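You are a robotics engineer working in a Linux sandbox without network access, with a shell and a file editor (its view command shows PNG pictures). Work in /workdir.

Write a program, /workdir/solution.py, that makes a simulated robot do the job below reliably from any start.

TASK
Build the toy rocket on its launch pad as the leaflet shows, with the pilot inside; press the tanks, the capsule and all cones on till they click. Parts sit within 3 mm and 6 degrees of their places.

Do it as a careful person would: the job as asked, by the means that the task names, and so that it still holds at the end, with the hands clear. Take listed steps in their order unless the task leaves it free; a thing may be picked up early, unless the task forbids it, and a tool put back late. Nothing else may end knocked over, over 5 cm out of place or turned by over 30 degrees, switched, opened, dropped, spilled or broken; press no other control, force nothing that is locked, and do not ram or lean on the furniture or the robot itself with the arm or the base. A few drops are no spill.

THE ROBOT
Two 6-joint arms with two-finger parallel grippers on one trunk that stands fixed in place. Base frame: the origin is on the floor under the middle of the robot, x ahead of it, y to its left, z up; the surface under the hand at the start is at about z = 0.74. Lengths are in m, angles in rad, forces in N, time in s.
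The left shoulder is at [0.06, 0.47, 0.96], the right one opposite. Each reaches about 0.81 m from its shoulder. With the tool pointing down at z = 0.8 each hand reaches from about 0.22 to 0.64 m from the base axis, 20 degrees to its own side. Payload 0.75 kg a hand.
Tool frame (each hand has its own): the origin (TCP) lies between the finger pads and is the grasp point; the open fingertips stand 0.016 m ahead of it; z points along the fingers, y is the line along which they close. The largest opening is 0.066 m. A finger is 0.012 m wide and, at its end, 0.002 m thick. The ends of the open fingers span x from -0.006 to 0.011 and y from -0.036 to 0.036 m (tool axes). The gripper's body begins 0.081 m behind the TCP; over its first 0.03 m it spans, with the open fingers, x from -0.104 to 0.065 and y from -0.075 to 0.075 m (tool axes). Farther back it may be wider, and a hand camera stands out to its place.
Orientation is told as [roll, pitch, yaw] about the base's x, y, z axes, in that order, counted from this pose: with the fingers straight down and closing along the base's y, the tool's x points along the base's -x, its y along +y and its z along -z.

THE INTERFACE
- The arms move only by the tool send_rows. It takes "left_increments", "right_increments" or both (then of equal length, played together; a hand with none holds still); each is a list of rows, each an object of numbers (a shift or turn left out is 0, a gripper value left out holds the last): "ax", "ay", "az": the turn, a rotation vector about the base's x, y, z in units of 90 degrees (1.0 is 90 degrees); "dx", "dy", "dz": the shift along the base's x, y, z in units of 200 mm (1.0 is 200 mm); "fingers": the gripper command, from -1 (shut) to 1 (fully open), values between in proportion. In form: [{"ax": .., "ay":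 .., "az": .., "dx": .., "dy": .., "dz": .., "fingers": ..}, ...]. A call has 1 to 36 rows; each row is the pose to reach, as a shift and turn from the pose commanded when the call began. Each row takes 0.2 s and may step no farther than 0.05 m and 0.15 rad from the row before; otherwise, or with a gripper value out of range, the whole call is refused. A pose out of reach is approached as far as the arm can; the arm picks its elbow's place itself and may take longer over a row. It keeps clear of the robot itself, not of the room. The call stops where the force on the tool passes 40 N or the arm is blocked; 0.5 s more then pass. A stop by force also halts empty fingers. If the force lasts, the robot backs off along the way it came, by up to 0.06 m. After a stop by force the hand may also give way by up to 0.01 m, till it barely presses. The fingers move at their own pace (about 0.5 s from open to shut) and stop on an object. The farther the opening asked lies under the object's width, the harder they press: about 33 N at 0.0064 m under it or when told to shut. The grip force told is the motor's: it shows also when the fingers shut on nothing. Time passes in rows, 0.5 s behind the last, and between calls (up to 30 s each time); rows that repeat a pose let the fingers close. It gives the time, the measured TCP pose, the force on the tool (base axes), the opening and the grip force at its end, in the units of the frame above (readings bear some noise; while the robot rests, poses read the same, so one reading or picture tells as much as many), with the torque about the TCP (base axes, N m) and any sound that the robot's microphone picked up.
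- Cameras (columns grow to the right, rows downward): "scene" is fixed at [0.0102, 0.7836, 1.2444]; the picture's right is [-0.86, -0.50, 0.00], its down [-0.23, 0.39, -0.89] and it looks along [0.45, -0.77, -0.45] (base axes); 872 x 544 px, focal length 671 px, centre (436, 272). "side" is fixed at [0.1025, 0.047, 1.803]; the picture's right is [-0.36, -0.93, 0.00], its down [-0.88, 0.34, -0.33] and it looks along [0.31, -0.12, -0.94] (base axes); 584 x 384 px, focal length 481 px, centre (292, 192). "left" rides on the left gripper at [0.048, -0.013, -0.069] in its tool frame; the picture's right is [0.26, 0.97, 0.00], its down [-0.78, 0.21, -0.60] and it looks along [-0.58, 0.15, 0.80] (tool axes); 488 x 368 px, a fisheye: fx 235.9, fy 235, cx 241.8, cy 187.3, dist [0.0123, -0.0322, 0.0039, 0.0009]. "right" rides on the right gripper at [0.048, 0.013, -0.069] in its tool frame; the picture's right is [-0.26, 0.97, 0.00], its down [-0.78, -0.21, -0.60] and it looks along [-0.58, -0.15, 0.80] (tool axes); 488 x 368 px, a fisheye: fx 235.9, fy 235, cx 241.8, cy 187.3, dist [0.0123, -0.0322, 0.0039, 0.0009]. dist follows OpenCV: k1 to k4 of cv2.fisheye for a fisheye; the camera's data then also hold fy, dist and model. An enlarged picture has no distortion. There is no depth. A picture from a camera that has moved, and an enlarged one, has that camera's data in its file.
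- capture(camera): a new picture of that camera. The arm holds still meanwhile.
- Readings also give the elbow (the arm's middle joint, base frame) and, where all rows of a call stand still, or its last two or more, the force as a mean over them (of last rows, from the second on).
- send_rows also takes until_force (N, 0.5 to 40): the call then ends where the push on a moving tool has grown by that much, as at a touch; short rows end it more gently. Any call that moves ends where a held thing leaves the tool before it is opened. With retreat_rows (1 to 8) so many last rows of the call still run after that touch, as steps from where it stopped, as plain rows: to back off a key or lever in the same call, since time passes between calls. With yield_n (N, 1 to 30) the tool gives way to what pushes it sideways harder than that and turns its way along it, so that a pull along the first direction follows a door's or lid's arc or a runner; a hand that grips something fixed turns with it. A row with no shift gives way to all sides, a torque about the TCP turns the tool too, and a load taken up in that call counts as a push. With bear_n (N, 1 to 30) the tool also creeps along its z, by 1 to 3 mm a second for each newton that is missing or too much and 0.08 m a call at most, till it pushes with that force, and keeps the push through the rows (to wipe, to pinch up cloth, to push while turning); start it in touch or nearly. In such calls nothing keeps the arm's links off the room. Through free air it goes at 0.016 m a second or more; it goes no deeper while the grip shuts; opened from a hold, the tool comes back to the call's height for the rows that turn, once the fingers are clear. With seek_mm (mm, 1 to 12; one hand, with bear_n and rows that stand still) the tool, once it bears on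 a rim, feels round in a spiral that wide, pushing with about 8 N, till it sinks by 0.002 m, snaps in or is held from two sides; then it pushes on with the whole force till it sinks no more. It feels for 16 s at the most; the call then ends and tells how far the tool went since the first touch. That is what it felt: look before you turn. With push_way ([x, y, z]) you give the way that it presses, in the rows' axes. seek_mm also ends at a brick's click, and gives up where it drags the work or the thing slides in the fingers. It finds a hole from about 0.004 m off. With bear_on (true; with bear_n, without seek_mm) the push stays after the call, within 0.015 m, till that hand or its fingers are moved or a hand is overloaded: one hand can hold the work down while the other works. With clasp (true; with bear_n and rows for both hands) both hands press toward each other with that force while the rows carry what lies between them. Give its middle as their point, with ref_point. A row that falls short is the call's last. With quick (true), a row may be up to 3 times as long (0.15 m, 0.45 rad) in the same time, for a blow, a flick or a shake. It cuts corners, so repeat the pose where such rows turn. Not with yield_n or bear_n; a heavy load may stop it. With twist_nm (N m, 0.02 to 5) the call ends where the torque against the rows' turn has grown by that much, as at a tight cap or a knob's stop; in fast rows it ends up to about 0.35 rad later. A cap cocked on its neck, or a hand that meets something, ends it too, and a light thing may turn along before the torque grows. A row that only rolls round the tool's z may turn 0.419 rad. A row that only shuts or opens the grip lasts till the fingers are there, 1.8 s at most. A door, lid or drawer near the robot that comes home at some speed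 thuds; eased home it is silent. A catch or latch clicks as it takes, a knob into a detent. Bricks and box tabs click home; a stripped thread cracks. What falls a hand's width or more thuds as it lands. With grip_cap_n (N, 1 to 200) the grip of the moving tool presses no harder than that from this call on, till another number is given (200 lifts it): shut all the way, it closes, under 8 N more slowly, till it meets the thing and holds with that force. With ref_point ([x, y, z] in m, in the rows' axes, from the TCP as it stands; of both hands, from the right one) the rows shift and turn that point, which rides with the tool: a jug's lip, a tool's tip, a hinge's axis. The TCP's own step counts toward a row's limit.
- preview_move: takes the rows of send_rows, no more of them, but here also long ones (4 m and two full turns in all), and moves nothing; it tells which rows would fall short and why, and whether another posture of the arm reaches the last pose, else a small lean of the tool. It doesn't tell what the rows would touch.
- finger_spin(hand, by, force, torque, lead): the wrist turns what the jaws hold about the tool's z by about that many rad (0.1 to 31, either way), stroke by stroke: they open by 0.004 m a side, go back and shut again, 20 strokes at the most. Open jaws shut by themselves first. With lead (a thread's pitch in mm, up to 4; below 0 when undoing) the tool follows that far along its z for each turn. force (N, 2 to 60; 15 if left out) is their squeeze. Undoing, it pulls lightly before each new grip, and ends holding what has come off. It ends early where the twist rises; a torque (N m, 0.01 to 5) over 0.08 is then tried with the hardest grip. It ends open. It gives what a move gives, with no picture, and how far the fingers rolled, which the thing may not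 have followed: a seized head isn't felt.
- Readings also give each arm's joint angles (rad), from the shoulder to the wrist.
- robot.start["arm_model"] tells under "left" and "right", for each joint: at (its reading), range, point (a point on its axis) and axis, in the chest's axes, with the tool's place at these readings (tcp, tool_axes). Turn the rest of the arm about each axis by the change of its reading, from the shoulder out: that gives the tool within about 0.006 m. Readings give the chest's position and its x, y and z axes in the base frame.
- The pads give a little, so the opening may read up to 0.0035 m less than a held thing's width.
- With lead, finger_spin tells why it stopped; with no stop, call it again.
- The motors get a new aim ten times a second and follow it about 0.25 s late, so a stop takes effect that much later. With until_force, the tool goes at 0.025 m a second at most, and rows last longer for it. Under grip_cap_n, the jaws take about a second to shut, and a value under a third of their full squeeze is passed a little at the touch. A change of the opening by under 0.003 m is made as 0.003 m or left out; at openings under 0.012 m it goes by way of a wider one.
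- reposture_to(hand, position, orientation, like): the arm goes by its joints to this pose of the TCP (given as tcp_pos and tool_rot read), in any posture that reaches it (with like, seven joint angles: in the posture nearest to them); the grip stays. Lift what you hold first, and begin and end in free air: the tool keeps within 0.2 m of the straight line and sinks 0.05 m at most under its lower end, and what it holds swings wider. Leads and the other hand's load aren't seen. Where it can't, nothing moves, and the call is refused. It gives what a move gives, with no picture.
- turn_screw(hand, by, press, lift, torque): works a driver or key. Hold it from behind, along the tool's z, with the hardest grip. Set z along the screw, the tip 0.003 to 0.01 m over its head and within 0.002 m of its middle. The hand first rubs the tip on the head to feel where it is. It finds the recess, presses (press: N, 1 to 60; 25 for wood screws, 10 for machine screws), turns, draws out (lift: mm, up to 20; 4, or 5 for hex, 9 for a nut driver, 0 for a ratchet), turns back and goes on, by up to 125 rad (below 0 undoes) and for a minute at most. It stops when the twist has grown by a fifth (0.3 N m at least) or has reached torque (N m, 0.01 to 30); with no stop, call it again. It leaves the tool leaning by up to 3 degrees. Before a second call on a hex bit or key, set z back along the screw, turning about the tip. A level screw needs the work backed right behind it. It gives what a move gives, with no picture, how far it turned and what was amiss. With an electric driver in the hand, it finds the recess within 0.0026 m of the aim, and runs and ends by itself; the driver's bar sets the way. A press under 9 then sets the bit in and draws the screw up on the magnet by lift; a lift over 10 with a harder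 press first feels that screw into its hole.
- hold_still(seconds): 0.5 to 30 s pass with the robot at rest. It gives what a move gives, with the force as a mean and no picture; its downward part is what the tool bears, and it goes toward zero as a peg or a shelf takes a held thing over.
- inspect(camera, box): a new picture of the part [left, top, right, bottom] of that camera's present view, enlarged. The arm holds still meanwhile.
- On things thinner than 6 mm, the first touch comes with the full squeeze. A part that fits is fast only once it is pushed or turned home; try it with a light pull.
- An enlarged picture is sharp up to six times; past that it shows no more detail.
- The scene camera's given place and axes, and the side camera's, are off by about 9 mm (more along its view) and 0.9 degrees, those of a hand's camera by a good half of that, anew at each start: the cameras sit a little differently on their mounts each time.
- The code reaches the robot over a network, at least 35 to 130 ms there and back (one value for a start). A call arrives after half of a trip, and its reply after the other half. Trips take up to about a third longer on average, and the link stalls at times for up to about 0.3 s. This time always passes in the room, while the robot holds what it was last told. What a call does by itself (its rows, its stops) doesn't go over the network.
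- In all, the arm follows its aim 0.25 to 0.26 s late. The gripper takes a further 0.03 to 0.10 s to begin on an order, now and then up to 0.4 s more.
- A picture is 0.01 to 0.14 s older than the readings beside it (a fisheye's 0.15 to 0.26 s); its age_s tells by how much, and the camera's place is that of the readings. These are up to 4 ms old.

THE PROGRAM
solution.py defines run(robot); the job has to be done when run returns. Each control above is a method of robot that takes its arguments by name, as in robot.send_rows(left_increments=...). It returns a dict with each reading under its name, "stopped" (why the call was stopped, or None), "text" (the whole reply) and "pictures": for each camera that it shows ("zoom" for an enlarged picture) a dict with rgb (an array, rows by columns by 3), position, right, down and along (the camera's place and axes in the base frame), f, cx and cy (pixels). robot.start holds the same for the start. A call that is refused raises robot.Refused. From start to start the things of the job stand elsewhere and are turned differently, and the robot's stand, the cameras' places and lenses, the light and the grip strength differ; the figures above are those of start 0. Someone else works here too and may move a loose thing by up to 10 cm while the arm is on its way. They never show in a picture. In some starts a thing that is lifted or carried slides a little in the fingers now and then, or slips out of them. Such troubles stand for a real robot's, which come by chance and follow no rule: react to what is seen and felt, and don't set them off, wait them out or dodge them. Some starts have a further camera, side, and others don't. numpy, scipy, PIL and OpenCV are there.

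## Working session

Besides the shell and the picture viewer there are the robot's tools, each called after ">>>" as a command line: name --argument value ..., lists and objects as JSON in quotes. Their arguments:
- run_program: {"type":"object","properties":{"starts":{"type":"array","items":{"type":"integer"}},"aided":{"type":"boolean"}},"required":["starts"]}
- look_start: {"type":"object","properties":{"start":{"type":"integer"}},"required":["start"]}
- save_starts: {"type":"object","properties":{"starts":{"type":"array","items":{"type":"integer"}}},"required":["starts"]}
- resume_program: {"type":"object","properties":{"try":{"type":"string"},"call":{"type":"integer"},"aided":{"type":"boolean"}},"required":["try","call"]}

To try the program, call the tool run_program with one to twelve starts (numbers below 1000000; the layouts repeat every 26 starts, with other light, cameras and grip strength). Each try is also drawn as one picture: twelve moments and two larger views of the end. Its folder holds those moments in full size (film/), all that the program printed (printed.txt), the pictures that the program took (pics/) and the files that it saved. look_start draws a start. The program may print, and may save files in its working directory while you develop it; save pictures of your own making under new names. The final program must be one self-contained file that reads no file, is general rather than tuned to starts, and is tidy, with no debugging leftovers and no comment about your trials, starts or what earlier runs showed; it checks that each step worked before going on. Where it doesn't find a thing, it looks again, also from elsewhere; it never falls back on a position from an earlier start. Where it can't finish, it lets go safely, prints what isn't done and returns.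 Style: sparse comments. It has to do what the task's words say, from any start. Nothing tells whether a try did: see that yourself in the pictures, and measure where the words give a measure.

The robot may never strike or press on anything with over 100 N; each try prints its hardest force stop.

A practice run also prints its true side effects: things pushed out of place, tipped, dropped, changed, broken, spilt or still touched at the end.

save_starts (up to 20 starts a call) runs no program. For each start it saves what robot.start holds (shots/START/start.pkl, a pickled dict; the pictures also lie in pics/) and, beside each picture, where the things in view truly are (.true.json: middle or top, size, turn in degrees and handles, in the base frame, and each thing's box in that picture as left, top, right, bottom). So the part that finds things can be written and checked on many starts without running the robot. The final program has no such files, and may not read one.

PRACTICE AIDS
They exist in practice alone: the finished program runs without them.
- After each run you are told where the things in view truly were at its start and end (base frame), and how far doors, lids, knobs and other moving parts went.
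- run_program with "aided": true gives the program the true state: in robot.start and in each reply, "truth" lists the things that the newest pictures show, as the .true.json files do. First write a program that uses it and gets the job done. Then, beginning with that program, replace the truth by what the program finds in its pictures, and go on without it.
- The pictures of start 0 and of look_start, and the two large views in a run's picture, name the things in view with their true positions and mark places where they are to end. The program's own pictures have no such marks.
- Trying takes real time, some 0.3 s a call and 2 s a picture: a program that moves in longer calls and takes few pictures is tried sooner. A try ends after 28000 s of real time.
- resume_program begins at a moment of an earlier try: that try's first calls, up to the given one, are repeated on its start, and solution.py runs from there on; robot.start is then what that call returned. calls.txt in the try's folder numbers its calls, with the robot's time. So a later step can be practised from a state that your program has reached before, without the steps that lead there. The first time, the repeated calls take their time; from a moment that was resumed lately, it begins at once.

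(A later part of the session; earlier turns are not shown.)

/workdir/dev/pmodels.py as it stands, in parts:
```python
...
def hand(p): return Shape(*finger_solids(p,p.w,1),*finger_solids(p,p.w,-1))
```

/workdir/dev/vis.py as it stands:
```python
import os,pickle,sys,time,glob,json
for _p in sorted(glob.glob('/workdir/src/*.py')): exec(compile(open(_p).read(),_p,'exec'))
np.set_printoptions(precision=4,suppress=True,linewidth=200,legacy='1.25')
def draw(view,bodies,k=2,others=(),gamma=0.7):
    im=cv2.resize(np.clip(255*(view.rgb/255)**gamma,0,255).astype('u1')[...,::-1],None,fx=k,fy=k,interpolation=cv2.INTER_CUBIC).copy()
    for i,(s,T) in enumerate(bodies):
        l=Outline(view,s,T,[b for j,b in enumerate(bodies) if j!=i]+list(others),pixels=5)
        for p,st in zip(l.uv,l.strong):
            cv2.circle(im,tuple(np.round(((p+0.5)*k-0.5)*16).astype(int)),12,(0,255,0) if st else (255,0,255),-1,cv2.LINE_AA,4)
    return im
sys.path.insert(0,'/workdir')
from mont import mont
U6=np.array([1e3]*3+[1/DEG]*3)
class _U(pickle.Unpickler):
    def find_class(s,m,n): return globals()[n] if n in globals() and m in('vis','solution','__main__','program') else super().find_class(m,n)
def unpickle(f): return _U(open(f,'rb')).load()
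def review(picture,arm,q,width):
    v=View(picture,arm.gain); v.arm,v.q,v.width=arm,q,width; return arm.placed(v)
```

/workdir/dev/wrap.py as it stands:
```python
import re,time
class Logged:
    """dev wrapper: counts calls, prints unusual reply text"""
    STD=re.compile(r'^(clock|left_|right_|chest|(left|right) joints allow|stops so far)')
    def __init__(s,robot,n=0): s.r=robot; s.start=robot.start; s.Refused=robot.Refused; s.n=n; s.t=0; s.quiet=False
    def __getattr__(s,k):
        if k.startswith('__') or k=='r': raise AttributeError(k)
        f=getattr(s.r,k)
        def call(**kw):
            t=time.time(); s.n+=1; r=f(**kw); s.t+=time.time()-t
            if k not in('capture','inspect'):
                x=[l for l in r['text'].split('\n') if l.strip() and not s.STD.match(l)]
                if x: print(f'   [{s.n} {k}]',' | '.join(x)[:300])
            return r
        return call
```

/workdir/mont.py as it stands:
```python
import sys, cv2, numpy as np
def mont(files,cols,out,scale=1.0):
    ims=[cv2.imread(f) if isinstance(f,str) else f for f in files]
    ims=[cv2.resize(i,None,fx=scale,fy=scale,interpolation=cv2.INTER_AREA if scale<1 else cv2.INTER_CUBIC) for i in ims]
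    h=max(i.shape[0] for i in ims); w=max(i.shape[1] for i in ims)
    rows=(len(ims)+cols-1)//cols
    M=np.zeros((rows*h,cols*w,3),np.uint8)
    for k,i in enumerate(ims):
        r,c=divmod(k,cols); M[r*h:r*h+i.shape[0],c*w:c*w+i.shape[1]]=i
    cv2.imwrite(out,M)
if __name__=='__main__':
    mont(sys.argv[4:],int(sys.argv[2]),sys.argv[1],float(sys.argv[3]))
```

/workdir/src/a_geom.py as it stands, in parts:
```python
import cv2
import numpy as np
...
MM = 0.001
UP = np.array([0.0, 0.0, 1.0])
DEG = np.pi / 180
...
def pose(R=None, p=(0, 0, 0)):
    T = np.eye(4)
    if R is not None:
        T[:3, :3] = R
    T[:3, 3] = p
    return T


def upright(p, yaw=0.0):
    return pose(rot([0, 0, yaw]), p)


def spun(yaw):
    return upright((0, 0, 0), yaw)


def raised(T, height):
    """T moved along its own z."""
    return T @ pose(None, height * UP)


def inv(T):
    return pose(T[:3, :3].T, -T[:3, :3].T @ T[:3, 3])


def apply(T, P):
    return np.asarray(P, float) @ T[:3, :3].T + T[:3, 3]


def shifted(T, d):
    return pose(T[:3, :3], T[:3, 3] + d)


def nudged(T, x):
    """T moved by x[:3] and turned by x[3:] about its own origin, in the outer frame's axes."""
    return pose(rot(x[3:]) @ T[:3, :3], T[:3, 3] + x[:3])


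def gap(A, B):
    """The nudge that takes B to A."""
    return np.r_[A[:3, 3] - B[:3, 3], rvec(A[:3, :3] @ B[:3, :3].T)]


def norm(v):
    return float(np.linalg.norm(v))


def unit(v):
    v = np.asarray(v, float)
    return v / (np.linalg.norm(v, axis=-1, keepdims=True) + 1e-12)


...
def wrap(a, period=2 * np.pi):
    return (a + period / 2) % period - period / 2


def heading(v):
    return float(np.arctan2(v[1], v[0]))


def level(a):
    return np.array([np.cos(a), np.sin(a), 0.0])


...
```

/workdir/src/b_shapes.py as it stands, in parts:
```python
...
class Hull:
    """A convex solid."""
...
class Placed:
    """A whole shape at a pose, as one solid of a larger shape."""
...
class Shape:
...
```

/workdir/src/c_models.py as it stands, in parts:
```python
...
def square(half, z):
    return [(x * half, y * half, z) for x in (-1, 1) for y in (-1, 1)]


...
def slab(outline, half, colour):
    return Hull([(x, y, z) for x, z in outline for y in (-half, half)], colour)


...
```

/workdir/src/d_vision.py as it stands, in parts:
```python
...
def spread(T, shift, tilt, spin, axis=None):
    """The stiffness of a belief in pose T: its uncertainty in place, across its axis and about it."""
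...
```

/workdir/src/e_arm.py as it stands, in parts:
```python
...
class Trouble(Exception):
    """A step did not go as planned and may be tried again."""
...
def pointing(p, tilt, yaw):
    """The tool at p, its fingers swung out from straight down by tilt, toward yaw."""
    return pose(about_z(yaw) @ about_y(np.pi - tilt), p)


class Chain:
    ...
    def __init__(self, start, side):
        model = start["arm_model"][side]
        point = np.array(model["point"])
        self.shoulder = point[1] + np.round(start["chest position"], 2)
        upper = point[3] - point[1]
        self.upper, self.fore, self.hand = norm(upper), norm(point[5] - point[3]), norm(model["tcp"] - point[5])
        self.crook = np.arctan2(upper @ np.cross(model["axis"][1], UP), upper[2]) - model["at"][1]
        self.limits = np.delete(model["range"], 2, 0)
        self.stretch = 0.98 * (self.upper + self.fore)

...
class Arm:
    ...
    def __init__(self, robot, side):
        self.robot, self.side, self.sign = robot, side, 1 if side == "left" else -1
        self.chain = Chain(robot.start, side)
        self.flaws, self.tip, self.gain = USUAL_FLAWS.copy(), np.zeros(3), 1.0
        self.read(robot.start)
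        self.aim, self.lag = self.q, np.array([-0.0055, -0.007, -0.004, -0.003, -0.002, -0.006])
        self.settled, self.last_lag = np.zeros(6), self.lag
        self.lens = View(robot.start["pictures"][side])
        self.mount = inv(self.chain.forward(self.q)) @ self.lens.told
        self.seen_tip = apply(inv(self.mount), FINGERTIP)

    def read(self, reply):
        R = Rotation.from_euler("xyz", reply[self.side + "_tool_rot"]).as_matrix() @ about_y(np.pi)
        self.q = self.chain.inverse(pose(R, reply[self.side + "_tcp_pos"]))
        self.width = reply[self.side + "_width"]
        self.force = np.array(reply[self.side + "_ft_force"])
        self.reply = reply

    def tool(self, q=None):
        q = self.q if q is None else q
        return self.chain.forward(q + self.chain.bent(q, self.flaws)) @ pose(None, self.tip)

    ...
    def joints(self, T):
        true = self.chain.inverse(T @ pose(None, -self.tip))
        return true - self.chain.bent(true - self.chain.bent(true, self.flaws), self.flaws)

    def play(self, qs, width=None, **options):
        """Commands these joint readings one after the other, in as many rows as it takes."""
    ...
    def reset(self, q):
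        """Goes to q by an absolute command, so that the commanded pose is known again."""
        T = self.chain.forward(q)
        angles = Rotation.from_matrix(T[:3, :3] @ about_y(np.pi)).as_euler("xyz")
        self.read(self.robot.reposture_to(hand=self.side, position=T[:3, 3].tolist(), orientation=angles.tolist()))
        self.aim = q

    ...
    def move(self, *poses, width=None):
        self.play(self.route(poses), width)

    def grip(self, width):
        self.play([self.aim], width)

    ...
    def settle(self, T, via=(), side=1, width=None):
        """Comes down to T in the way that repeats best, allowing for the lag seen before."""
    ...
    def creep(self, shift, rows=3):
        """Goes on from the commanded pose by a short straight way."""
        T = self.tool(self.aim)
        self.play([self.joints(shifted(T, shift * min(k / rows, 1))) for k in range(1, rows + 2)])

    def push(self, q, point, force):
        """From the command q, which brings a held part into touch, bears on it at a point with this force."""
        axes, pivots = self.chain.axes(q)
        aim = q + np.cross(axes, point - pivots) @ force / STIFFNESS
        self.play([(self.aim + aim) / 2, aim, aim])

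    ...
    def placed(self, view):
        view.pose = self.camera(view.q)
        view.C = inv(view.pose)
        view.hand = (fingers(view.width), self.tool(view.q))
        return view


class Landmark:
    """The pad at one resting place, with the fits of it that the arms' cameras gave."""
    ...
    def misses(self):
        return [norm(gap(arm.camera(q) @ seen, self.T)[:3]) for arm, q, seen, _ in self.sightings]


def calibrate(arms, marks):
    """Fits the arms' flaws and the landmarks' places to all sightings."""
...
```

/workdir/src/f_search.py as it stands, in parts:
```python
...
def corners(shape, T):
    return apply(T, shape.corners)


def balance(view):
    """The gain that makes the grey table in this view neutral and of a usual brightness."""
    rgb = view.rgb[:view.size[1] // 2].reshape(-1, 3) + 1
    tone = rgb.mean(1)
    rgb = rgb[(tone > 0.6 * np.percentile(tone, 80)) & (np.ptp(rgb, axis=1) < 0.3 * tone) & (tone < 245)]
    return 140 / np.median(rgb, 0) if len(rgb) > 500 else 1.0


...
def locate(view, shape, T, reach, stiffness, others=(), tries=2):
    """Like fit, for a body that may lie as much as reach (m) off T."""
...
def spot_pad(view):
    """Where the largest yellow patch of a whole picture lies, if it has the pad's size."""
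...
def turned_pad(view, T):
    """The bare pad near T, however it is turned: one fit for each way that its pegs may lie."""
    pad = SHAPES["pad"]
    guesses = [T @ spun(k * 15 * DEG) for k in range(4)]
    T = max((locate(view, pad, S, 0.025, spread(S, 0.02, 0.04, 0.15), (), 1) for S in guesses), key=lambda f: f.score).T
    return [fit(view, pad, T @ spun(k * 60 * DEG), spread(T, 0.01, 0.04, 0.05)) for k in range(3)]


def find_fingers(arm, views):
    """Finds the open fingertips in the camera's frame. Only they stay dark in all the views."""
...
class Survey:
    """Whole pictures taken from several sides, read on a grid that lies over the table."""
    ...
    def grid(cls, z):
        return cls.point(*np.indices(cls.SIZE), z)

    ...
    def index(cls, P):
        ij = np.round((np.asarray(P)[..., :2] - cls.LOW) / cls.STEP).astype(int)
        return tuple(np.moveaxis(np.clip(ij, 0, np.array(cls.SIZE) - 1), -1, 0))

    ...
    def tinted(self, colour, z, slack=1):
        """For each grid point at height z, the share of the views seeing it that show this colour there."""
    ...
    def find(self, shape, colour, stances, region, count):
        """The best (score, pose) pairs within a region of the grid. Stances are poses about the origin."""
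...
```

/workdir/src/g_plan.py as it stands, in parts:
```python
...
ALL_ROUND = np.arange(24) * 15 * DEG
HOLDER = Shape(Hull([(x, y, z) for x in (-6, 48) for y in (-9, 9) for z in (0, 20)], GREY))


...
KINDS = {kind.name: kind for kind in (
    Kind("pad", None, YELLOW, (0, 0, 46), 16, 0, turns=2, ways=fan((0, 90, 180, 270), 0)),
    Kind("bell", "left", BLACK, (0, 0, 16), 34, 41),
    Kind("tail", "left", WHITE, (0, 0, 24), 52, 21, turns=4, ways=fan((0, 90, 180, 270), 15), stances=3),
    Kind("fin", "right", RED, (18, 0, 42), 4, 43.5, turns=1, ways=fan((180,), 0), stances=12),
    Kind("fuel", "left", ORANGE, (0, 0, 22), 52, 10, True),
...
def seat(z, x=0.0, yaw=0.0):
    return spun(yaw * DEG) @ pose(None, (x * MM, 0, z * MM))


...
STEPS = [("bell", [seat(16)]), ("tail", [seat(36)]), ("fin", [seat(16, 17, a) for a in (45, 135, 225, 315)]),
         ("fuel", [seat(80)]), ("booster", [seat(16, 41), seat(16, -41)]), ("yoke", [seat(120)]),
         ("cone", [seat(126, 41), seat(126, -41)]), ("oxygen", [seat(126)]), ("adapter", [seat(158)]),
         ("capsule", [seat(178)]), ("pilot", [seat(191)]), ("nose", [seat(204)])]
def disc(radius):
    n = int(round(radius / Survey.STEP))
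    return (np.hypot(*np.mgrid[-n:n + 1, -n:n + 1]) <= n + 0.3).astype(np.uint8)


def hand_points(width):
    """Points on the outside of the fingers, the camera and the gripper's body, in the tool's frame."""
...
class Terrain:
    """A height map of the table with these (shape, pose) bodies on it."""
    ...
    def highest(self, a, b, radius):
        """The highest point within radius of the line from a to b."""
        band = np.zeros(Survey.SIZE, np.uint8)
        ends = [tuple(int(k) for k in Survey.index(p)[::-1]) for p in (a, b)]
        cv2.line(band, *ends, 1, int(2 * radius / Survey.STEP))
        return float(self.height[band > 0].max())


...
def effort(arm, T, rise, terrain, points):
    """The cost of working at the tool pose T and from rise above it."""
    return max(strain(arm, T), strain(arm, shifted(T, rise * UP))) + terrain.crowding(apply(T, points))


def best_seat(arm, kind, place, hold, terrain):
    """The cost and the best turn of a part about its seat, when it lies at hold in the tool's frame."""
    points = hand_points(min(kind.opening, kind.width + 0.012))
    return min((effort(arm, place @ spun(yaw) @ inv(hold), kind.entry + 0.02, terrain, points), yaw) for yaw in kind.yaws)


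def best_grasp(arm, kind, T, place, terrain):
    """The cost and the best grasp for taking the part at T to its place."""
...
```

View /workdir/v/a.png

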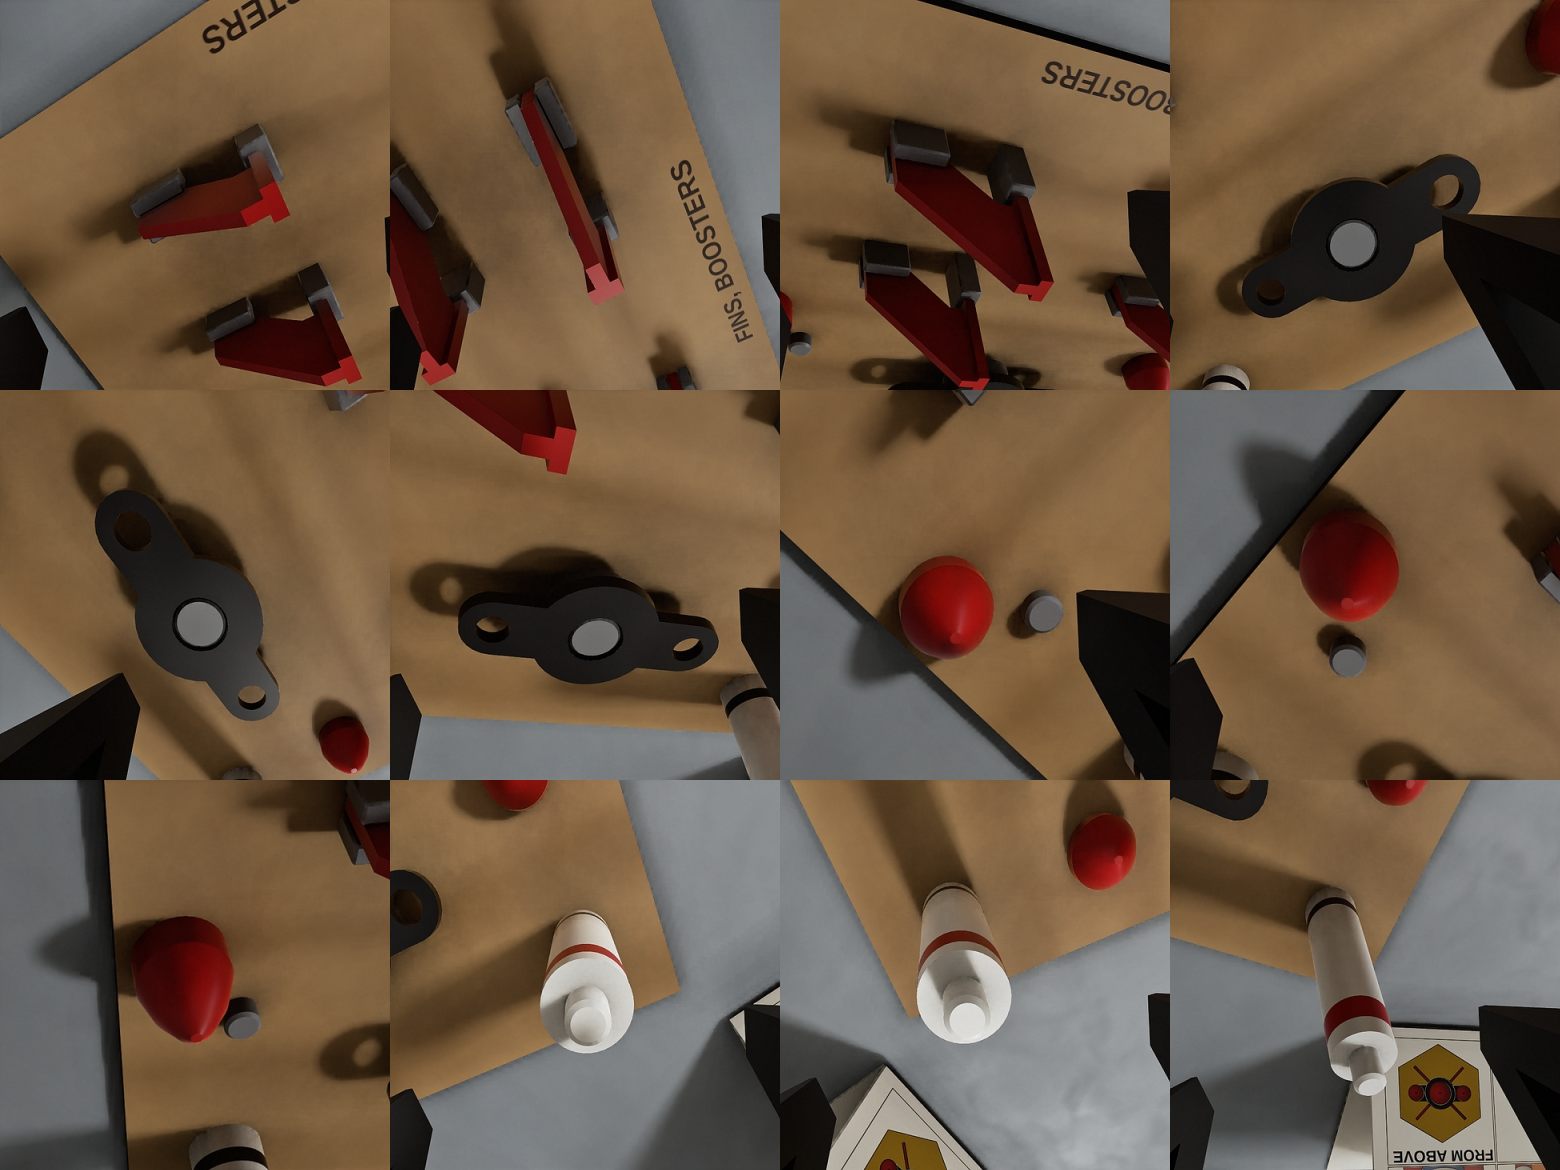

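```bash
cd /workdir; python - <<'EOF'
p='src/g_plan.py'; s=open(p).read()
s=s.replace('''HOLDER = Shape(Hull([(x, y, z) for x in (-6, 48) for y in (-9, 9) for z in (0, 20)], GREY))
''','''HOLDER = Shape(slab([(-2, 0), (-2, 20), (9, 20), (9, 0)], 7, GREY), slab([(23, 0), (23, 12), (43, 12), (43, 0)], 8, GREY))
''')
open(p,'w').write(s)
EOF
cat > src/h_job.py <<'EOF'


# ---------------------------------------------------------------- the job

STATION = np.array([0.39, -0.02])
TABLE_VIEWS = ((-0.10, 0.10, 0.95, 15, -20), (-0.14, 0.32, 0.99, 5, 0), (-0.02, 0.38, 0.98, 15, -65),
               (-0.06, 0.22, 0.98, 10, 45))


class Missing(Trouble):
    """A thing is not where it was last seen."""


class Part:
    def __init__(self, kind, T):
        self.kind, self.shape, self.T = kind, kind.shape, T
        self.hold = None

    def doubt(self, shift, tilt):
        return spread(self.T, shift, tilt, 0.01 if self.kind.round else tilt)


def sideways(d, T):
    """The part of a shift that lies across the z of T."""
    return d[:3] - T[:3, 2] * (d[:3] @ T[:3, 2])


class Job:
    def __init__(self, robot):
        self.arms = {side: Arm(robot, side) for side in ("left", "right")}
        self.floor = np.full(Survey.SIZE, TABLE)
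        self.pad, self.origin, self.free = None, None, None
        self.loose, self.fixtures, self.built, self.marks = [], [], [], []

    # ---- the scene

    def rocket(self):
        return Shape(Placed(SHAPES["pad"], np.eye(4)), *(Placed(kind.shape, T) for kind, T in self.built))

    def bodies(self, without=None):
        parts = [(p.shape, p.T) for p in self.loose if p is not without and p.hold is None]
        return parts + ([] if self.pad is None or without is self.pad else [(self.rocket(), self.pad.T)])

    def terrain(self, without=None):
        return Terrain(self.floor, self.bodies(without) + self.fixtures)

    def neighbours(self, part):
        return [(s, T) for s, T in self.bodies(part) if norm(T[:2, 3] - part.T[:2, 3]) < 0.13]

    def over(self, arm, goal, part=None):
        """Two poses that lead the hand and what it holds over everything to above the goal."""
        here = arm.tool()
        hang = 0.02
        if part is not None and part.hold is not None:
            hang = max(hang, *(T[2, 3] - corners(part.shape, T @ part.hold)[:, 2].min() for T in (here, goal)))
        z = self.terrain().highest(here[:3, 3], goal[:3, 3], 0.11) + hang + 0.04
        return [shifted(T, max(z - T[2, 3], 0.0) * UP) for T in (here, goal)]

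    def park(self, arm):
        home = pointing([0.3, 0.33 * arm.sign, 1.03], 10 * DEG, 0)
        arm.move(*self.over(arm, home), home, width=OPEN)

    # ---- finding things

    def tour(self, arm, middle):
        """Pictures of this arm's half of the table, and enlarged ones of the pad where it shows."""
        views, zooms = [], []
        for x, y, z, tilt, yaw in TABLE_VIEWS:
            T = pointing([middle[0] + x, middle[1] + y * arm.sign, z], tilt * DEG, yaw * DEG * arm.sign)
            arm.move(*self.over(arm, T), width=OPEN)
            self.glance(arm, views, zooms)
        return views, zooms

    def glance(self, arm, views, zooms):
        views.append(arm.look())
        guess = spot_pad(views[-1])
        if guess is not None and not self.built:
            zooms.append((arm.look(corners(SHAPES["pad"], guess), 15), guess))
        return guess

    def explore(self):
        """Looks over the table with both hands and calibrates the arms on the pad."""
        views, zooms = {}, []
        for arm in self.arms.values():
            arm.reset(arm.joints(pointing([0.3, 0.33 * arm.sign, 1.03], 10 * DEG, 0)))
        for arm in self.arms.values():
            views[arm], guess = [], None
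            for x, y in ((0.36, 0.14), (0.42, 0.05), (0.3, 0.05)):
                arm.move(pointing([x, y * arm.sign, 1.02], 8 * DEG, -10 * DEG * arm.sign), width=OPEN)
                arm.gain = arm.gain * balance(arm.look())
                guess = self.glance(arm, views[arm], zooms)
                if guess is not None:
                    break
            if guess is None:
                raise Trouble("the launch pad is not in sight")
            more = self.tour(arm, guess[:3, 3])
            views[arm] += more[0]
            zooms += more[1]
            self.park(arm)
            find_fingers(arm, views[arm])
        self.sight_pad(zooms)
        for arm in views:
            views[arm] = [arm.placed(view) for view in views[arm]]
        self.map_floor(Survey(sum(views.values(), [])))
        for arm in views:
            self.search(arm, Survey(views[arm]))

    def sight_pad(self, zooms):
        fits = [(view, turned_pad(view.arm.placed(view), guess)) for view, guess in zooms]
        fits = [(view, ways) for view, ways in fits if max(f.score for f in ways) > 0.55 and ways[0].count > 120]
        if len({view.arm for view, _ in fits}) < 2:
            raise Trouble("the launch pad does not show clearly")

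        def like(ways, T):
            return max(ways, key=lambda f: abs(f.T[:3, 0] @ T[:3, 0]))

        T = max((f.T for f in max(fits, key=lambda v: v[1][0].score * v[1][0].count)[1]),
                key=lambda T: sum(like(ways, T).score for _, ways in fits))
        mark = Landmark(T)
        for view, ways in fits:
            found = like(ways, T)
            if found.T[:3, 0] @ T[:3, 0] < 0:
                found.T = found.T @ spun(np.pi)
            mark.add(view, found)
        self.marks = [mark]
        calibrate(list(self.arms.values()), self.marks)
        if np.mean(np.array(mark.misses()) < 0.004) < 0.6:
            raise Trouble("the views of the launch pad do not agree")
        self.pad = Part(KINDS["pad"], mark.T)
        self.origin = mark.T[:3, 3]

    def map_floor(self, survey):
        """Marks the boards, their pegs, the robot's stand and the leaflet, and where the table is bare."""
        wood, grey = (survey.tinted(colour, TABLE + 0.005) for colour in (WOOD, WHITE))
        boards = cv2.morphologyEx((wood > 0.5).astype(np.uint8), cv2.MORPH_OPEN, disc(0.006))
        boards = cv2.morphologyEx(boards, cv2.MORPH_CLOSE, disc(0.024)) > 0
        x, y, _ = np.moveaxis(Survey.grid(0.0) - self.origin, -1, 0)
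        leaflet = np.clip(2 * (x - 0.115), 0, 0.26) * (np.abs(y) < 0.25)
        stand = 0.14 * (x + self.origin[0] < 0.17)
        self.floor = TABLE + np.maximum.reduce([boards * (0.006 + 0.006 * (grey > 0.75)), leaflet, stand])
        self.free = (self.floor <= TABLE) & ((grey > 0.4) | (np.hypot(x, y) < 0.1))

    def wanted(self, kind):
        """How many parts of this kind are not on the rocket yet."""
        return len(dict(STEPS)[kind.name]) - sum(k is kind for k, _ in self.built)

    def search(self, arm, survey):
        """Finds the loose parts on this arm's side; each spot goes to the kind that fits it best."""
        x, y, _ = np.moveaxis(Survey.grid(0.0) - self.origin, -1, 0)
        region = (np.abs(x + 0.04) < 0.25) & (np.abs(y * arm.sign - 0.29) < 0.27)
        region &= np.linalg.norm(Survey.grid(0.0)[..., :2] - self.pad.T[:2, 3], axis=-1) > 0.075
        kinds = [k for k in KINDS.values() if k.side == arm.side and self.wanted(k)]
        hits = []
        for kind in kinds:
            found = survey.find(kind.shape, kind.colour, kind.stances, region, self.wanted(kind) + 3)
            best = max(found[0][0], 0.4)
            hits += [(score * (score / best) ** 2, Part(kind, T)) for score, T in found if score > 0.2]
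        parts = []
        for _, part in sorted(hits, key=lambda h: -h[0]):
            middle = apply(part.T, part.shape.middle)
            if (sum(p.kind is part.kind for p in parts) < self.wanted(part.kind)
                    and all(norm((apply(p.T, p.shape.middle) - middle)[:2]) > 0.021 for p in parts)):
                parts.append(part)
        self.loose = [p for p in self.loose if p.kind.side != arm.side] + parts
        self.fixtures = self.fixtures or [(HOLDER, p.T) for p in parts if p.kind.name == "fin"]

    def look_again(self, arm):
        self.search(arm, Survey(self.tour(arm, self.origin)[0]))

    def sight(self, arm, part, reach):
        """Looks closely at a part that rests within reach of its known place and returns how far off it was."""
        shape = self.rocket() if part is self.pad else part.shape
        around = corners(shape, part.T)
        view = arm.look(np.vstack([around + d for d in np.r_[np.eye(3), -np.eye(3)] * reach]))
        others = self.neighbours(part)
        found = locate(view, shape, part.T, reach, part.doubt(reach, 0.2), others)
        if found.score < 0.7 and part.kind.round:
            leaning = [nudged(found.T, np.r_[0, 0, 0, 0.3 * level(a)]) for a in np.arange(6) * np.pi / 3]
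            found = max([found] + [locate(view, shape, T, 0.008, spread(T, reach, 0.2, 0.01), others, 1)
                                   for T in leaning], key=lambda f: f.score)
        if found.score < 0.45:
            raise Missing(f"the {part.kind.name} is not where it was")
        moved, part.T = norm(gap(found.T, part.T)[:3]), found.T
        return moved

    # ---- taking

    def take(self, arm, part, plan):
        """Grips a part. plan() gives the grasp for the part's present pose."""
        kind, grasp = part.kind, plan()
        rise = max(kind.top - kind.grip[2], 0.012) + 0.025
        for attempt in range(4):
            above = raised(part.T, rise) @ grasp
            far = norm(gap(above, arm.tool()) * [1, 1, 0, 0.05, 0.05, 0.05]) > 0.02
            arm.settle(above, self.over(arm, above) if far else (), width=kind.opening)
            self.sight(arm, part, 0.008 if attempt else 0.02)
            grasp = grasp if attempt else plan()
            miss = gap(raised(part.T, rise) @ grasp, arm.tool())
            if norm(miss[:3]) < 0.005 and norm(miss[3:]) < 5 * DEG:
                break
        for attempt in range(4):
            arm.settle(part.T @ grasp)
            self.sight(arm, part, 0.004)
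            miss = inv(part.T @ grasp) @ arm.tool()
            if np.abs(apply(miss, FINGERTIP) - FINGERTIP).max() < 0.0018:
                break
        hold = inv(arm.tool()) @ part.T
        arm.grip(0.0)
        if abs(arm.width + 0.0015 - kind.width) > 0.005:
            arm.grip(kind.opening)
            raise Trouble(f"the fingers did not close on the {kind.name}")
        part.hold = shifted(hold, [0, -apply(hold, kind.grip)[1], 0])

    def let_go(self, arm, part):
        """Eases off, opens the fingers and draws them up."""
        arm.play([arm.q + 0.5 * arm.lag])
        arm.grip(min(OPEN, part.kind.width + 0.014))
        part.hold = None
        arm.creep((part.kind.top - part.kind.grip[2] + 0.04) * UP)

    # ---- the pad

    def station(self):
        """The bare spot from which both arms can work best, and the pad's turn there."""
        room = self.free & (self.terrain(self.pad).height <= TABLE + 0.001)
        room = cv2.erode(room.astype(np.uint8), disc(0.084)) > 0
        room[Survey.index(self.pad.T[:3, 3])] = True
        spots = Survey.grid(TABLE)[room]
        spot = spots[np.linalg.norm(spots[:, :2] - STATION, axis=1).argmin()]
        return upright(spot, heading(spot - self.arms["right"].chain.shoulder) + np.pi / 2)

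    def draw_pad(self):
        """Brings the bare pad to the station, by as many grips of its post as that takes."""
        pad, kind = self.pad, self.pad.kind
        for _ in range(5):
            goal, terrain, points = self.station(), self.terrain(pad), hand_points(kind.opening)
            way = (goal[:3, 3] - pad.T[:3, 3]) * [1, 1, 0]
            turn = wrap(heading(goal[:3, 0]) - heading(pad.T[:3, 0]), np.pi)
            if norm(way) < 0.015 and abs(turn) < 7 * DEG:
                return
            options = []
            for arm in self.arms.values():
                for grasp in (kind.grasp(tilt * DEG, w) for tilt in range(10, 55, 8) for w in kind.ways):
                    first = effort(arm, pad.T @ grasp, 0.04, terrain, points)
                    for s, t in itertools.product((1, 0.6), (1, 0.5, 0)) if first < 40 else ():
                        path = [shifted(pad.T, k * s * way) @ spun(k * t * turn) for k in (0.5, 1)]
                        cost = max(effort(arm, T @ grasp, 0.04, terrain, points) for T in path)
                        left = 60 * (1 - s) * norm(way) + 2 * (1 - t) * abs(turn) + 3 * (s * t < 1)
                        options.append((first + cost + left, arm, grasp, path))
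            _, arm, grasp, path = min(options, key=lambda o: o[0])
            self.take(arm, pad, lambda: grasp)
            lift = terrain.highest(pad.T[:3, 3], path[1][:3, 3], 0.075) - TABLE
            lift = lift + 0.035 if lift > 0.002 else 0.012
            carried = [shifted(T, lift * UP) @ inv(pad.hold) for T in (pad.T, *path)]
            arm.move(*carried)
            arm.move(shifted(carried[-1], -(lift + 0.006) * UP))
            pad.T = upright(path[1][:3, 3], heading(path[1][:3, 0]))
            self.let_go(arm, pad)
            self.sight(arm, pad, 0.02)
            self.park(arm)

    # ---- putting on

    def compare(self, arm, part, place, reach=0.0):
        """Fits the held part and the rocket in one picture; gives the nudge from its seat to the part."""
        rocket, pad = self.rocket(), self.pad
        part.T = arm.tool() @ part.hold
        near = np.vstack([corners(part.shape, part.T), corners(part.shape, pad.T @ place),
                          apply(pad.T @ place, np.array(square(35, -25)) * MM)])
        view = arm.look(near, 15)
        for reaches in ((24, 12, 6, 3), (6, 3)):
            held = fit(view, part.shape, part.T, part.doubt(0.004, 0.08), [(rocket, pad.T)], reaches)
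            if reach and held.score < 0.6:
                held = max(held, locate(view, part.shape, part.T, 0.012, part.doubt(0.006, 0.15), [(rocket, pad.T)]),
                           key=lambda f: f.score)
            part.T = held.T
            if reach:
                base = locate(view, rocket, pad.T, reach, pad.doubt(reach, 0.02), [(part.shape, part.T)])
            else:
                base = fit(view, rocket, pad.T, pad.doubt(0.003, 0.015), [(part.shape, part.T)], reaches)
            pad.T, reach = base.T, 0.0
        if held.score < 0.35 or base.score < 0.35:
            raise Missing(f"the {part.kind.name} and the rocket do not show as they should")
        part.hold = inv(arm.tool()) @ part.T
        return gap(part.T, pad.T @ place)

    def line_up(self, arm, part, place):
        """Brings the held part just over its seat and returns the height that it is at."""
        kind, height = part.kind, part.kind.entry + 0.016
        for attempt in range(8):
            aside = 0.008 * unit(place[:3, 3] * [1, 1, 0]) * (kind.name == "booster" and not attempt)
            goal = self.pad.T @ raised(shifted(place, aside), height) @ inv(part.hold)
            arm.settle(goal, () if attempt else self.over(arm, goal, part))
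            miss = self.compare(arm, part, place, 0.0 if attempt else 0.012)
            off, tilt = norm(sideways(miss, self.pad.T)), norm(miss[3:])
            print(f"     line {attempt} {(miss*U6).round(1)}")
            if attempt and off < 0.0003 + 0.0001 * attempt and tilt < (0.8 + 0.2 * attempt) * DEG:
                break
            height = kind.entry + 0.005
        return miss[:3] @ self.pad.T[:3, 2]

    def put_on(self, arm, part, place):
        kind = part.kind
        place = place @ spun(best_seat(arm, kind, self.pad.T @ place, part.hold, self.terrain())[1])
        for attempt in range(4):
            height = self.line_up(arm, part, place)
            down = -self.pad.T[:3, 2]
            arm.creep((height - kind.entry + 0.006) * down)
            miss = self.compare(arm, part, place)
            height = -miss[:3] @ down
            print(f"     enter {(miss*U6).round(1)} {arm.force}")
            if height < kind.entry - 0.002:
                break
        else:
            raise Trouble(f"the {kind.name} does not go in")
        arm.creep((height + 0.001) * down, 2 + int(height / 0.006))
        miss = self.compare(arm, part, place)
        print(f"     down {(miss*U6).round(1)} {arm.force}")
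        if kind.click:
            touch, point = arm.q + arm.lag, part.T[:3, 3]
            for force in (8, 14, 20, 26, 32):
                arm.push(touch, point, force * down)
                miss = self.compare(arm, part, place)
                print(f"     push {force} {(miss*U6).round(1)} {arm.force}")
                if "click" in arm.reply["text"]:
                    break
            arm.play([touch, touch])
        self.let_go(arm, part)
        return place

    def check(self, arm, part, place):
        """Looks whether the part that was let go sits on its seat."""
        part.hold = inv(arm.tool()) @ self.pad.T @ place
        miss = self.compare(arm, part, place, 0.006)
        part.hold = None
        print(f"     check {(miss*U6).round(1)}")
        if norm(miss[:3]) > 0.0025:
            raise Trouble(f"the {part.kind.name} does not sit right")

    def add(self, kind, place):
        arm = self.arms[kind.side]

        def plan(part):
            return best_grasp(arm, kind, part.T, self.pad.T @ place, self.terrain(part))

        part = min((p for p in self.loose if p.kind is kind), key=lambda p: plan(p)[0])
        self.take(arm, part, lambda: plan(part)[1])
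        place = self.put_on(arm, part, place)
        self.check(arm, part, place)
        self.loose.remove(part)
        self.built.append((kind, place))
EOF
sed -i 's/^import cv2$/import itertools\n\nimport cv2/' src/a_geom.py
cat > dev/dbg.py <<'EOF'
"""dev only: logging hooks and checkpoints"""
import vis
from vis import *
from wrap import Logged
import traceback
ST={'robot':None,'k':0,'ov':True,'last':{}}
_fit=vis.fit
def fit_(view,shape,T,stiffness,others=(),reaches=(16,8,4,3),start=None):
    f=_fit(view,shape,T,stiffness,others,reaches,start); f.shape=shape; f.others=others
    L=view.__dict__.setdefault('fits',{}); key=id(shape)
    if key not in L or f.score>L[key].score-0.03 or len(reaches)==2: L[key]=f
    return f
vis.fit=fit_
_look=Arm.look
def flush():
    v=ST.pop('view',None)
    if v is None or not getattr(v,'fits',None) or not ST['ov']: return
    fs=list(v.fits.values()); v.fits={}
    im=draw(v,[(f.shape,v.C@f.T) for f in fs],k=1.5,others=[(v.hand[0],v.C@v.hand[1])])
    cv2.putText(im,f"{v.n} "+' '.join(f'{f.score:.2f}' for f in fs),(5,20),0,0.7,(0,255,255),2)
    os.makedirs('ov',exist_ok=True); cv2.imwrite(f'ov/{v.n:04d}.jpg',im)
    pickle.dump((v.picture|{'rgb':None},v.pose,v.hand[1],v.width,v.arm.gain,[(next((k for k,s in SHAPES.items() if s is f.shape),'rocket'),f.T) for f in fs],[(k.name,T) for k,T in ST['job'].built]),open(f'ov/{v.n:04d}.pkl','wb'))
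def look(self,*a,**k):
    flush(); v=_look(self,*a,**k); v.n=self.robot.n; ST['view']=v; return v
Arm.look=look
def save(job,tag):
    robot=ST['robot']; flush()
    keep=[(a.robot,a.lens.colours,a.lens.rgb,a.reply) for a in job.arms.values()]
    for a in job.arms.values(): a.robot=a.lens.colours=a.lens.rgb=None; a.reply={k:v for k,v in a.reply.items() if k!='pictures'}
    class P(pickle.Pickler):
        def persistent_id(s,o):
            if isinstance(o,Kind): return ('K',o.name)
            if isinstance(o,Shape):
                for k,v in SHAPES.items():
                    if v is o: return ('S',k)
    P(open(f'ck_{robot.n}.pkl','wb')).dump(job)
    for a,k in zip(job.arms.values(),keep): a.robot,a.lens.colours,a.lens.rgb,a.reply=k
    print(f'== {tag} call {robot.n} cpu {time.process_time():.0f} wall {time.time()-ST["t0"]:.0f}',flush=True)
def load(f):
    class U(vis._U):
        def persistent_load(s,p): return (KINDS if p[0]=='K' else SHAPES)[p[1]]
    return U(open(f,'rb')).load()
def begin(robot):
    ST['t0']=time.time()
    if 'arm_model' in robot.start and robot.start['clock']==0:
        robot=Logged(robot); job=Job(robot); fresh=True
    else:
        fs=[f for f in glob.glob('/workdir/runs/*/ck_*.pkl') if os.path.getmtime(f)>time.time()-12*3600]
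        want=open('/workdir/dev/resume.txt').read().split()
        f=f'/workdir/runs/{want[0]}/ck_{want[1]}.pkl'
        robot=Logged(robot,int(want[1])); job=load(f); fresh=False
        for a in job.arms.values(): a.robot=robot
    ST['robot']=robot; ST['job']=job
    return job,fresh
EOF
cat > solution.py <<'EOF'
import sys; sys.path.insert(0,'/workdir/dev')
from dbg import *
def run(robot):
    job,fresh=begin(robot)
    try:
        if fresh:
            job.explore()
            print(job.pad.T[:3,3],heading(job.pad.T[:3,0])/DEG,(np.array(job.marks[0].misses())*1e3).round(1))
            print([(p.kind.name,(p.T[:2,3]*1e3).round().astype(int).tolist()) for p in job.loose])
            save(job,'explored')
        if not job.built:
            job.draw_pad(); print(job.pad.T[:3,3],heading(job.pad.T[:3,0])/DEG); save(job,'pad')
        todo=[(KINDS[n],s) for n,ss in STEPS for s in ss][len(job.built):2]
        for kind,s in todo:
            job.add(kind,s); save(job,kind.name)
    except Exception: traceback.print_exc(file=sys.stdout)
    flush()
EOF
cd dev; python -c "import dbg"
```

```text
(no output)
```

>>> run_program --starts '[3,5]'

```text
start 3: the program ran to its end; ended at 209 s after 124 calls; force stops 0; side effects: none; picture: runs/013_start3/film.png
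truly, at the start (base frame, m): launch pad middle [0.394, -0.096, 0.768], turned -73.0 degrees; engine bell middle [0.27, 0.284, 0.755], turned 154.0 degrees; tail section middle [0.322, 0.217, 0.773], turned -90.0 degrees; rocket fin middle [0.334, -0.291, 0.777], turned -107.0 degrees; rocket fin middle [0.298, -0.406, 0.777], turned -107.0 degrees; rocket fin middle [0.383, -0.307, 0.777], turned -107.0 degrees; rocket fin middle [0.347, -0.421, 0.777], turned -107.0 degrees; side booster middle [0.517, -0.308, 0.805], turned -107.0 degrees; side booster middle [0.457, -0.499, 0.805], turned -107.0 degrees; booster yoke middle [0.447, -0.391, 0.763], turned -107.0 degrees; toy pilot middle [0.464, 0.122, 0.762], turned 157.0 degrees; fuel tank middle [0.322, 0.129, 0.774], turned -90.0 degrees; booster cone middle [0.454, -0.289, 0.761], turned -107.0 degrees; booster cone middle [0.368, -0.49, 0.761], turned 138.0 degrees; oxygen tank middle [0.511, 0.342, 0.767], turned -12.0 degrees; adapter cone middle [0.436, 0.274, 0.761], turned -16.0 degrees
truly, at the end (base frame, m): launch pad middle [0.398, -0.036, 0.768], turned -37.0 degrees; engine bell middle [0.398, -0.037, 0.766], turned -37.0 degrees; tail section middle [0.398, -0.037, 0.803], turned -37.0 degrees; rocket fin middle [0.334, -0.291, 0.777], turned -107.0 degrees; rocket fin middle [0.298, -0.406, 0.777], turned -107.0 degrees; rocket fin middle [0.383, -0.307, 0.777], turned -107.0 degrees; rocket fin middle [0.347, -0.421, 0.777], turned -107.0 degrees; side booster middle [0.517, -0.308, 0.805], turned -107.0 degrees; side booster middle [0.457, -0.499, 0.805], turned -107.0 degrees; booster yoke middle [0.447, -0.391, 0.763], turned -107.0 degrees; toy pilot middle [0.462, 0.122, 0.762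], turned 156.0 degrees; fuel tank middle [0.32, 0.13, 0.774], turned -90.0 degrees; booster cone middle [0.454, -0.289, 0.761], turned -107.0 degrees; booster cone middle [0.368, -0.49, 0.761], turned 138.0 degrees; oxygen tank middle [0.51, 0.342, 0.767], turned -12.0 degrees; adapter cone middle [0.435, 0.275, 0.761], turned -16.0 degrees
[ 0.3897 -0.0957  0.7394] 107.4702716399524 [0.5 0.3 1.1 0.2 0.2 0.2 1.2 0.4]
[('nose', [504, 201]), ('tail', [318, 219]), ('bell', [264, 285]), ('fuel', [318, 129]), ('adapter', [432, 276]), ('capsule', [402, 129]), ('pilot', [459, 120]), ('oxygen', [510, 345]), ('cone', [363, -489]), ('cone', [450, -288]), ('yoke', [441, -390]), ('booster', [453, -498]), ('fin', [348, -402]), ('fin', [297, -384]), ('fin', [381, -288]), ('fin', [342, -273]), ('booster', [513, -306])]
== explored call 34 cpu 17 wall 58
[ 0.3938 -0.0354  0.7399] 142.47530896586883
== pad call 82 cpu 19 wall 133
     line 0 [ 0.7  2.1 56.2 -0.5 -0.4 -0.1]
     line 1 [ 0.2 -0.3 44.1  0.2 -0.1  0. ]
     enter [-1.   0.4 34.9  0.4  0.   0.2] [ 0.3 -0.5  2. ]
     down [-0.  -0.3  0.8 -0.6 -1.5 -0.1] [1.4 0.  5. ]
     check [ 0.1 -0.2 -0.3 -0.   0.1  0. ]
== bell call 103 cpu 21 wall 173
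     line 0 [ 0.6  2.3 35.   0.3  0.3  0.4]
     line 1 [-1.5  0.2 25.6  0.2  0.1 -0. ]
     line 2 [ 0.8 -0.3 25.5 -0.   0.1  0. ]
     line 3 [-0.4  0.1 25.8 -0.1 -0.   0.1]
     enter [-0.3  0.1 14.8 -0.  -0.1  0.2] [ 1.2 -1.1  1.9]
     down [-0.2  0.2  0.1 -0.1 -0.2  0.2] [ 1.5 -1.2  4.2]
     check [-0.1 -0.1  0.1 -0.   0.1  0.3]
== tail call 124 cpu 23 wall 207

start 5: the program ran to its end; ended at 81 s after 42 calls; force stops 0; side effects: none; picture: runs/013_start5/film.png
truly, at the start (base frame, m): launch pad middle [0.619, 0.086, 0.768], turned -101.0 degrees; engine bell middle [0.632, 0.504, 0.755], turned 160.0 degrees; tail section middle [0.468, 0.365, 0.773], turned -90.0 degrees; rocket fin middle [0.465, -0.144, 0.777], turned -90.0 degrees; rocket fin middle [0.465, -0.264, 0.777], turned -90.0 degrees; rocket fin middle [0.517, -0.145, 0.777], turned -90.0 degrees; rocket fin middle [0.517, -0.265, 0.777], turned -90.0 degrees; side booster middle [0.646, -0.107, 0.805], turned -90.0 degrees; side booster middle [0.645, -0.307, 0.805], turned -90.0 degrees; booster yoke middle [0.603, -0.206, 0.763], turned -90.0 degrees; toy pilot middle [0.631, 0.374, 0.762], turned -16.0 degrees; fuel tank middle [0.468, 0.277, 0.774], turned -90.0 degrees; booster cone middle [0.429, -0.362, 0.755], turned 36.0 degrees; booster cone middle [0.533, -0.35, 0.759], turned -86.0 degrees; oxygen tank middle [0.461, 0.509, 0.766], turned 122.0 degrees; adapter cone middle [0.552, 0.365, 0.761], turned -90.0 degrees
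truly, at the end (base frame, m): launch pad middle [0.484, 0.047, 0.768], turned -57.0 degrees; engine bell middle [0.632, 0.504, 0.755], turned 160.0 degrees; tail section middle [0.468, 0.365, 0.773], turned -90.0 degrees; rocket fin middle [0.465, -0.144, 0.777], turned -90.0 degrees; rocket fin middle [0.465, -0.264, 0.777], turned -90.0 degrees; rocket fin middle [0.517, -0.145, 0.777], turned -90.0 degrees; rocket fin middle [0.517, -0.265, 0.777], turned -90.0 degrees; side booster middle [0.646, -0.107, 0.805], turned -90.0 degrees; side booster middle [0.645, -0.307, 0.805], turned -90.0 degrees; booster yoke middle [0.603, -0.206, 0.763], turned -90.0 degrees; toy pilot middle [0.631, 0.374, 0.762], turned -16.0 degrees; fuel tank middle [0.468, 0.277, 0.774], turned -90.0 degrees; booster cone middle [0.429, -0.362, 0.755], turned 36.0 degrees; booster cone middle [0.533, -0.35, 0.759], turned -86.0 degrees; oxygen tank middle [0.461, 0.509, 0.766], turned 122.0 degrees; adapter cone middle [0.552, 0.365, 0.761], turned -90.0 degrees
[0.6157 0.0913 0.7395] 79.82288850284172 [0.5 0.1 0.6 0. ]
[('bell', [624, 504]), ('nose', [606, 288]), ('tail', [465, 369]), ('adapter', [549, 369]), ('capsule', [549, 282]), ('fuel', [465, 279]), ('oxygen', [456, 513]), ('pilot', [627, 375]), ('cone', [429, -357]), ('fin', [462, -240]), ('fin', [465, -120]), ('fin', [516, -240]), ('booster', [645, -303]), ('yoke', [600, -201]), ('cone', [531, -345]), ('booster', [645, -99]), ('fin', [516, -120])]
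== explored call 32 cpu 18 wall 56
   [42 send_rows] stopped in row 13 (left hand): the held thing left the tool; the commanded pose is now the measured one
Traceback (most recent call last):
  File "solution.py", line 12, in run
    job.draw_pad(); print(job.pad.T[:3,3],heading(job.pad.T[:3,0])/DEG); save(job,'pad')
    ~~~~~~~~~~~~^^
  File "/workdir/src/h_job.py", line 255, in draw_pad
    arm.move(*carried)
    ~~~~~~~~^^^^^^^^^^
  File "/workdir/src/e_arm.py", line 162, in move
    self.play(self.route(poses), width)
    ~~~~~~~~~^^^^^^^^^^^^^^^^^^^^^^^^^^
  File "/workdir/src/e_arm.py", line 137, in play
    raise Trouble(f"the {self.side} arm stopped: {self.reply['stopped']}")
vis.Trouble: the left arm stopped: stopped in row 13 (left hand): the held thing left the tool; the commanded pose is now the measured one
```

```bash
cd /workdir; echo "013_start3 124" > dev/resume.txt; sed -i 's/\[len(job.built):2\]/[len(job.built):4]/' solution.py; ls runs/013_start5 runs/013_start5/film runs/013_start5/ov; tail -8 runs/013_start5/calls.txt | cut -c1-200; python mont.py v/a.png 3 0.6 runs/013_start5/ov/*.jpg $(ls runs/013_start5/film/* | tail -3)
```

```text
runs/013_start5:
calls.txt
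ck_32.pkl
film
film.png
ov
pics
printed.txt
solution.py

runs/013_start5/film:
00_0s.png
01_6s.png
02_11s.png
03_11s.png
04_21s.png
05_27s.png
06_33s.png
07_43s.png
08_70s.png
09_70s.png
10_76s.png
11_81s.png

runs/013_start5/ov:
0034.jpg
0034.pkl
0036.jpg
0036.pkl
0038.jpg
0038.pkl
0040.jpg
0040.pkl
35 71.7 s send_rows
36 71.8 s inspect
37 74.1 s send_rows
38 74.2 s inspect
39 76.3 s send_rows
40 76.4 s inspect
41 77.5 s send_rows
42 81.2 s send_rows
```

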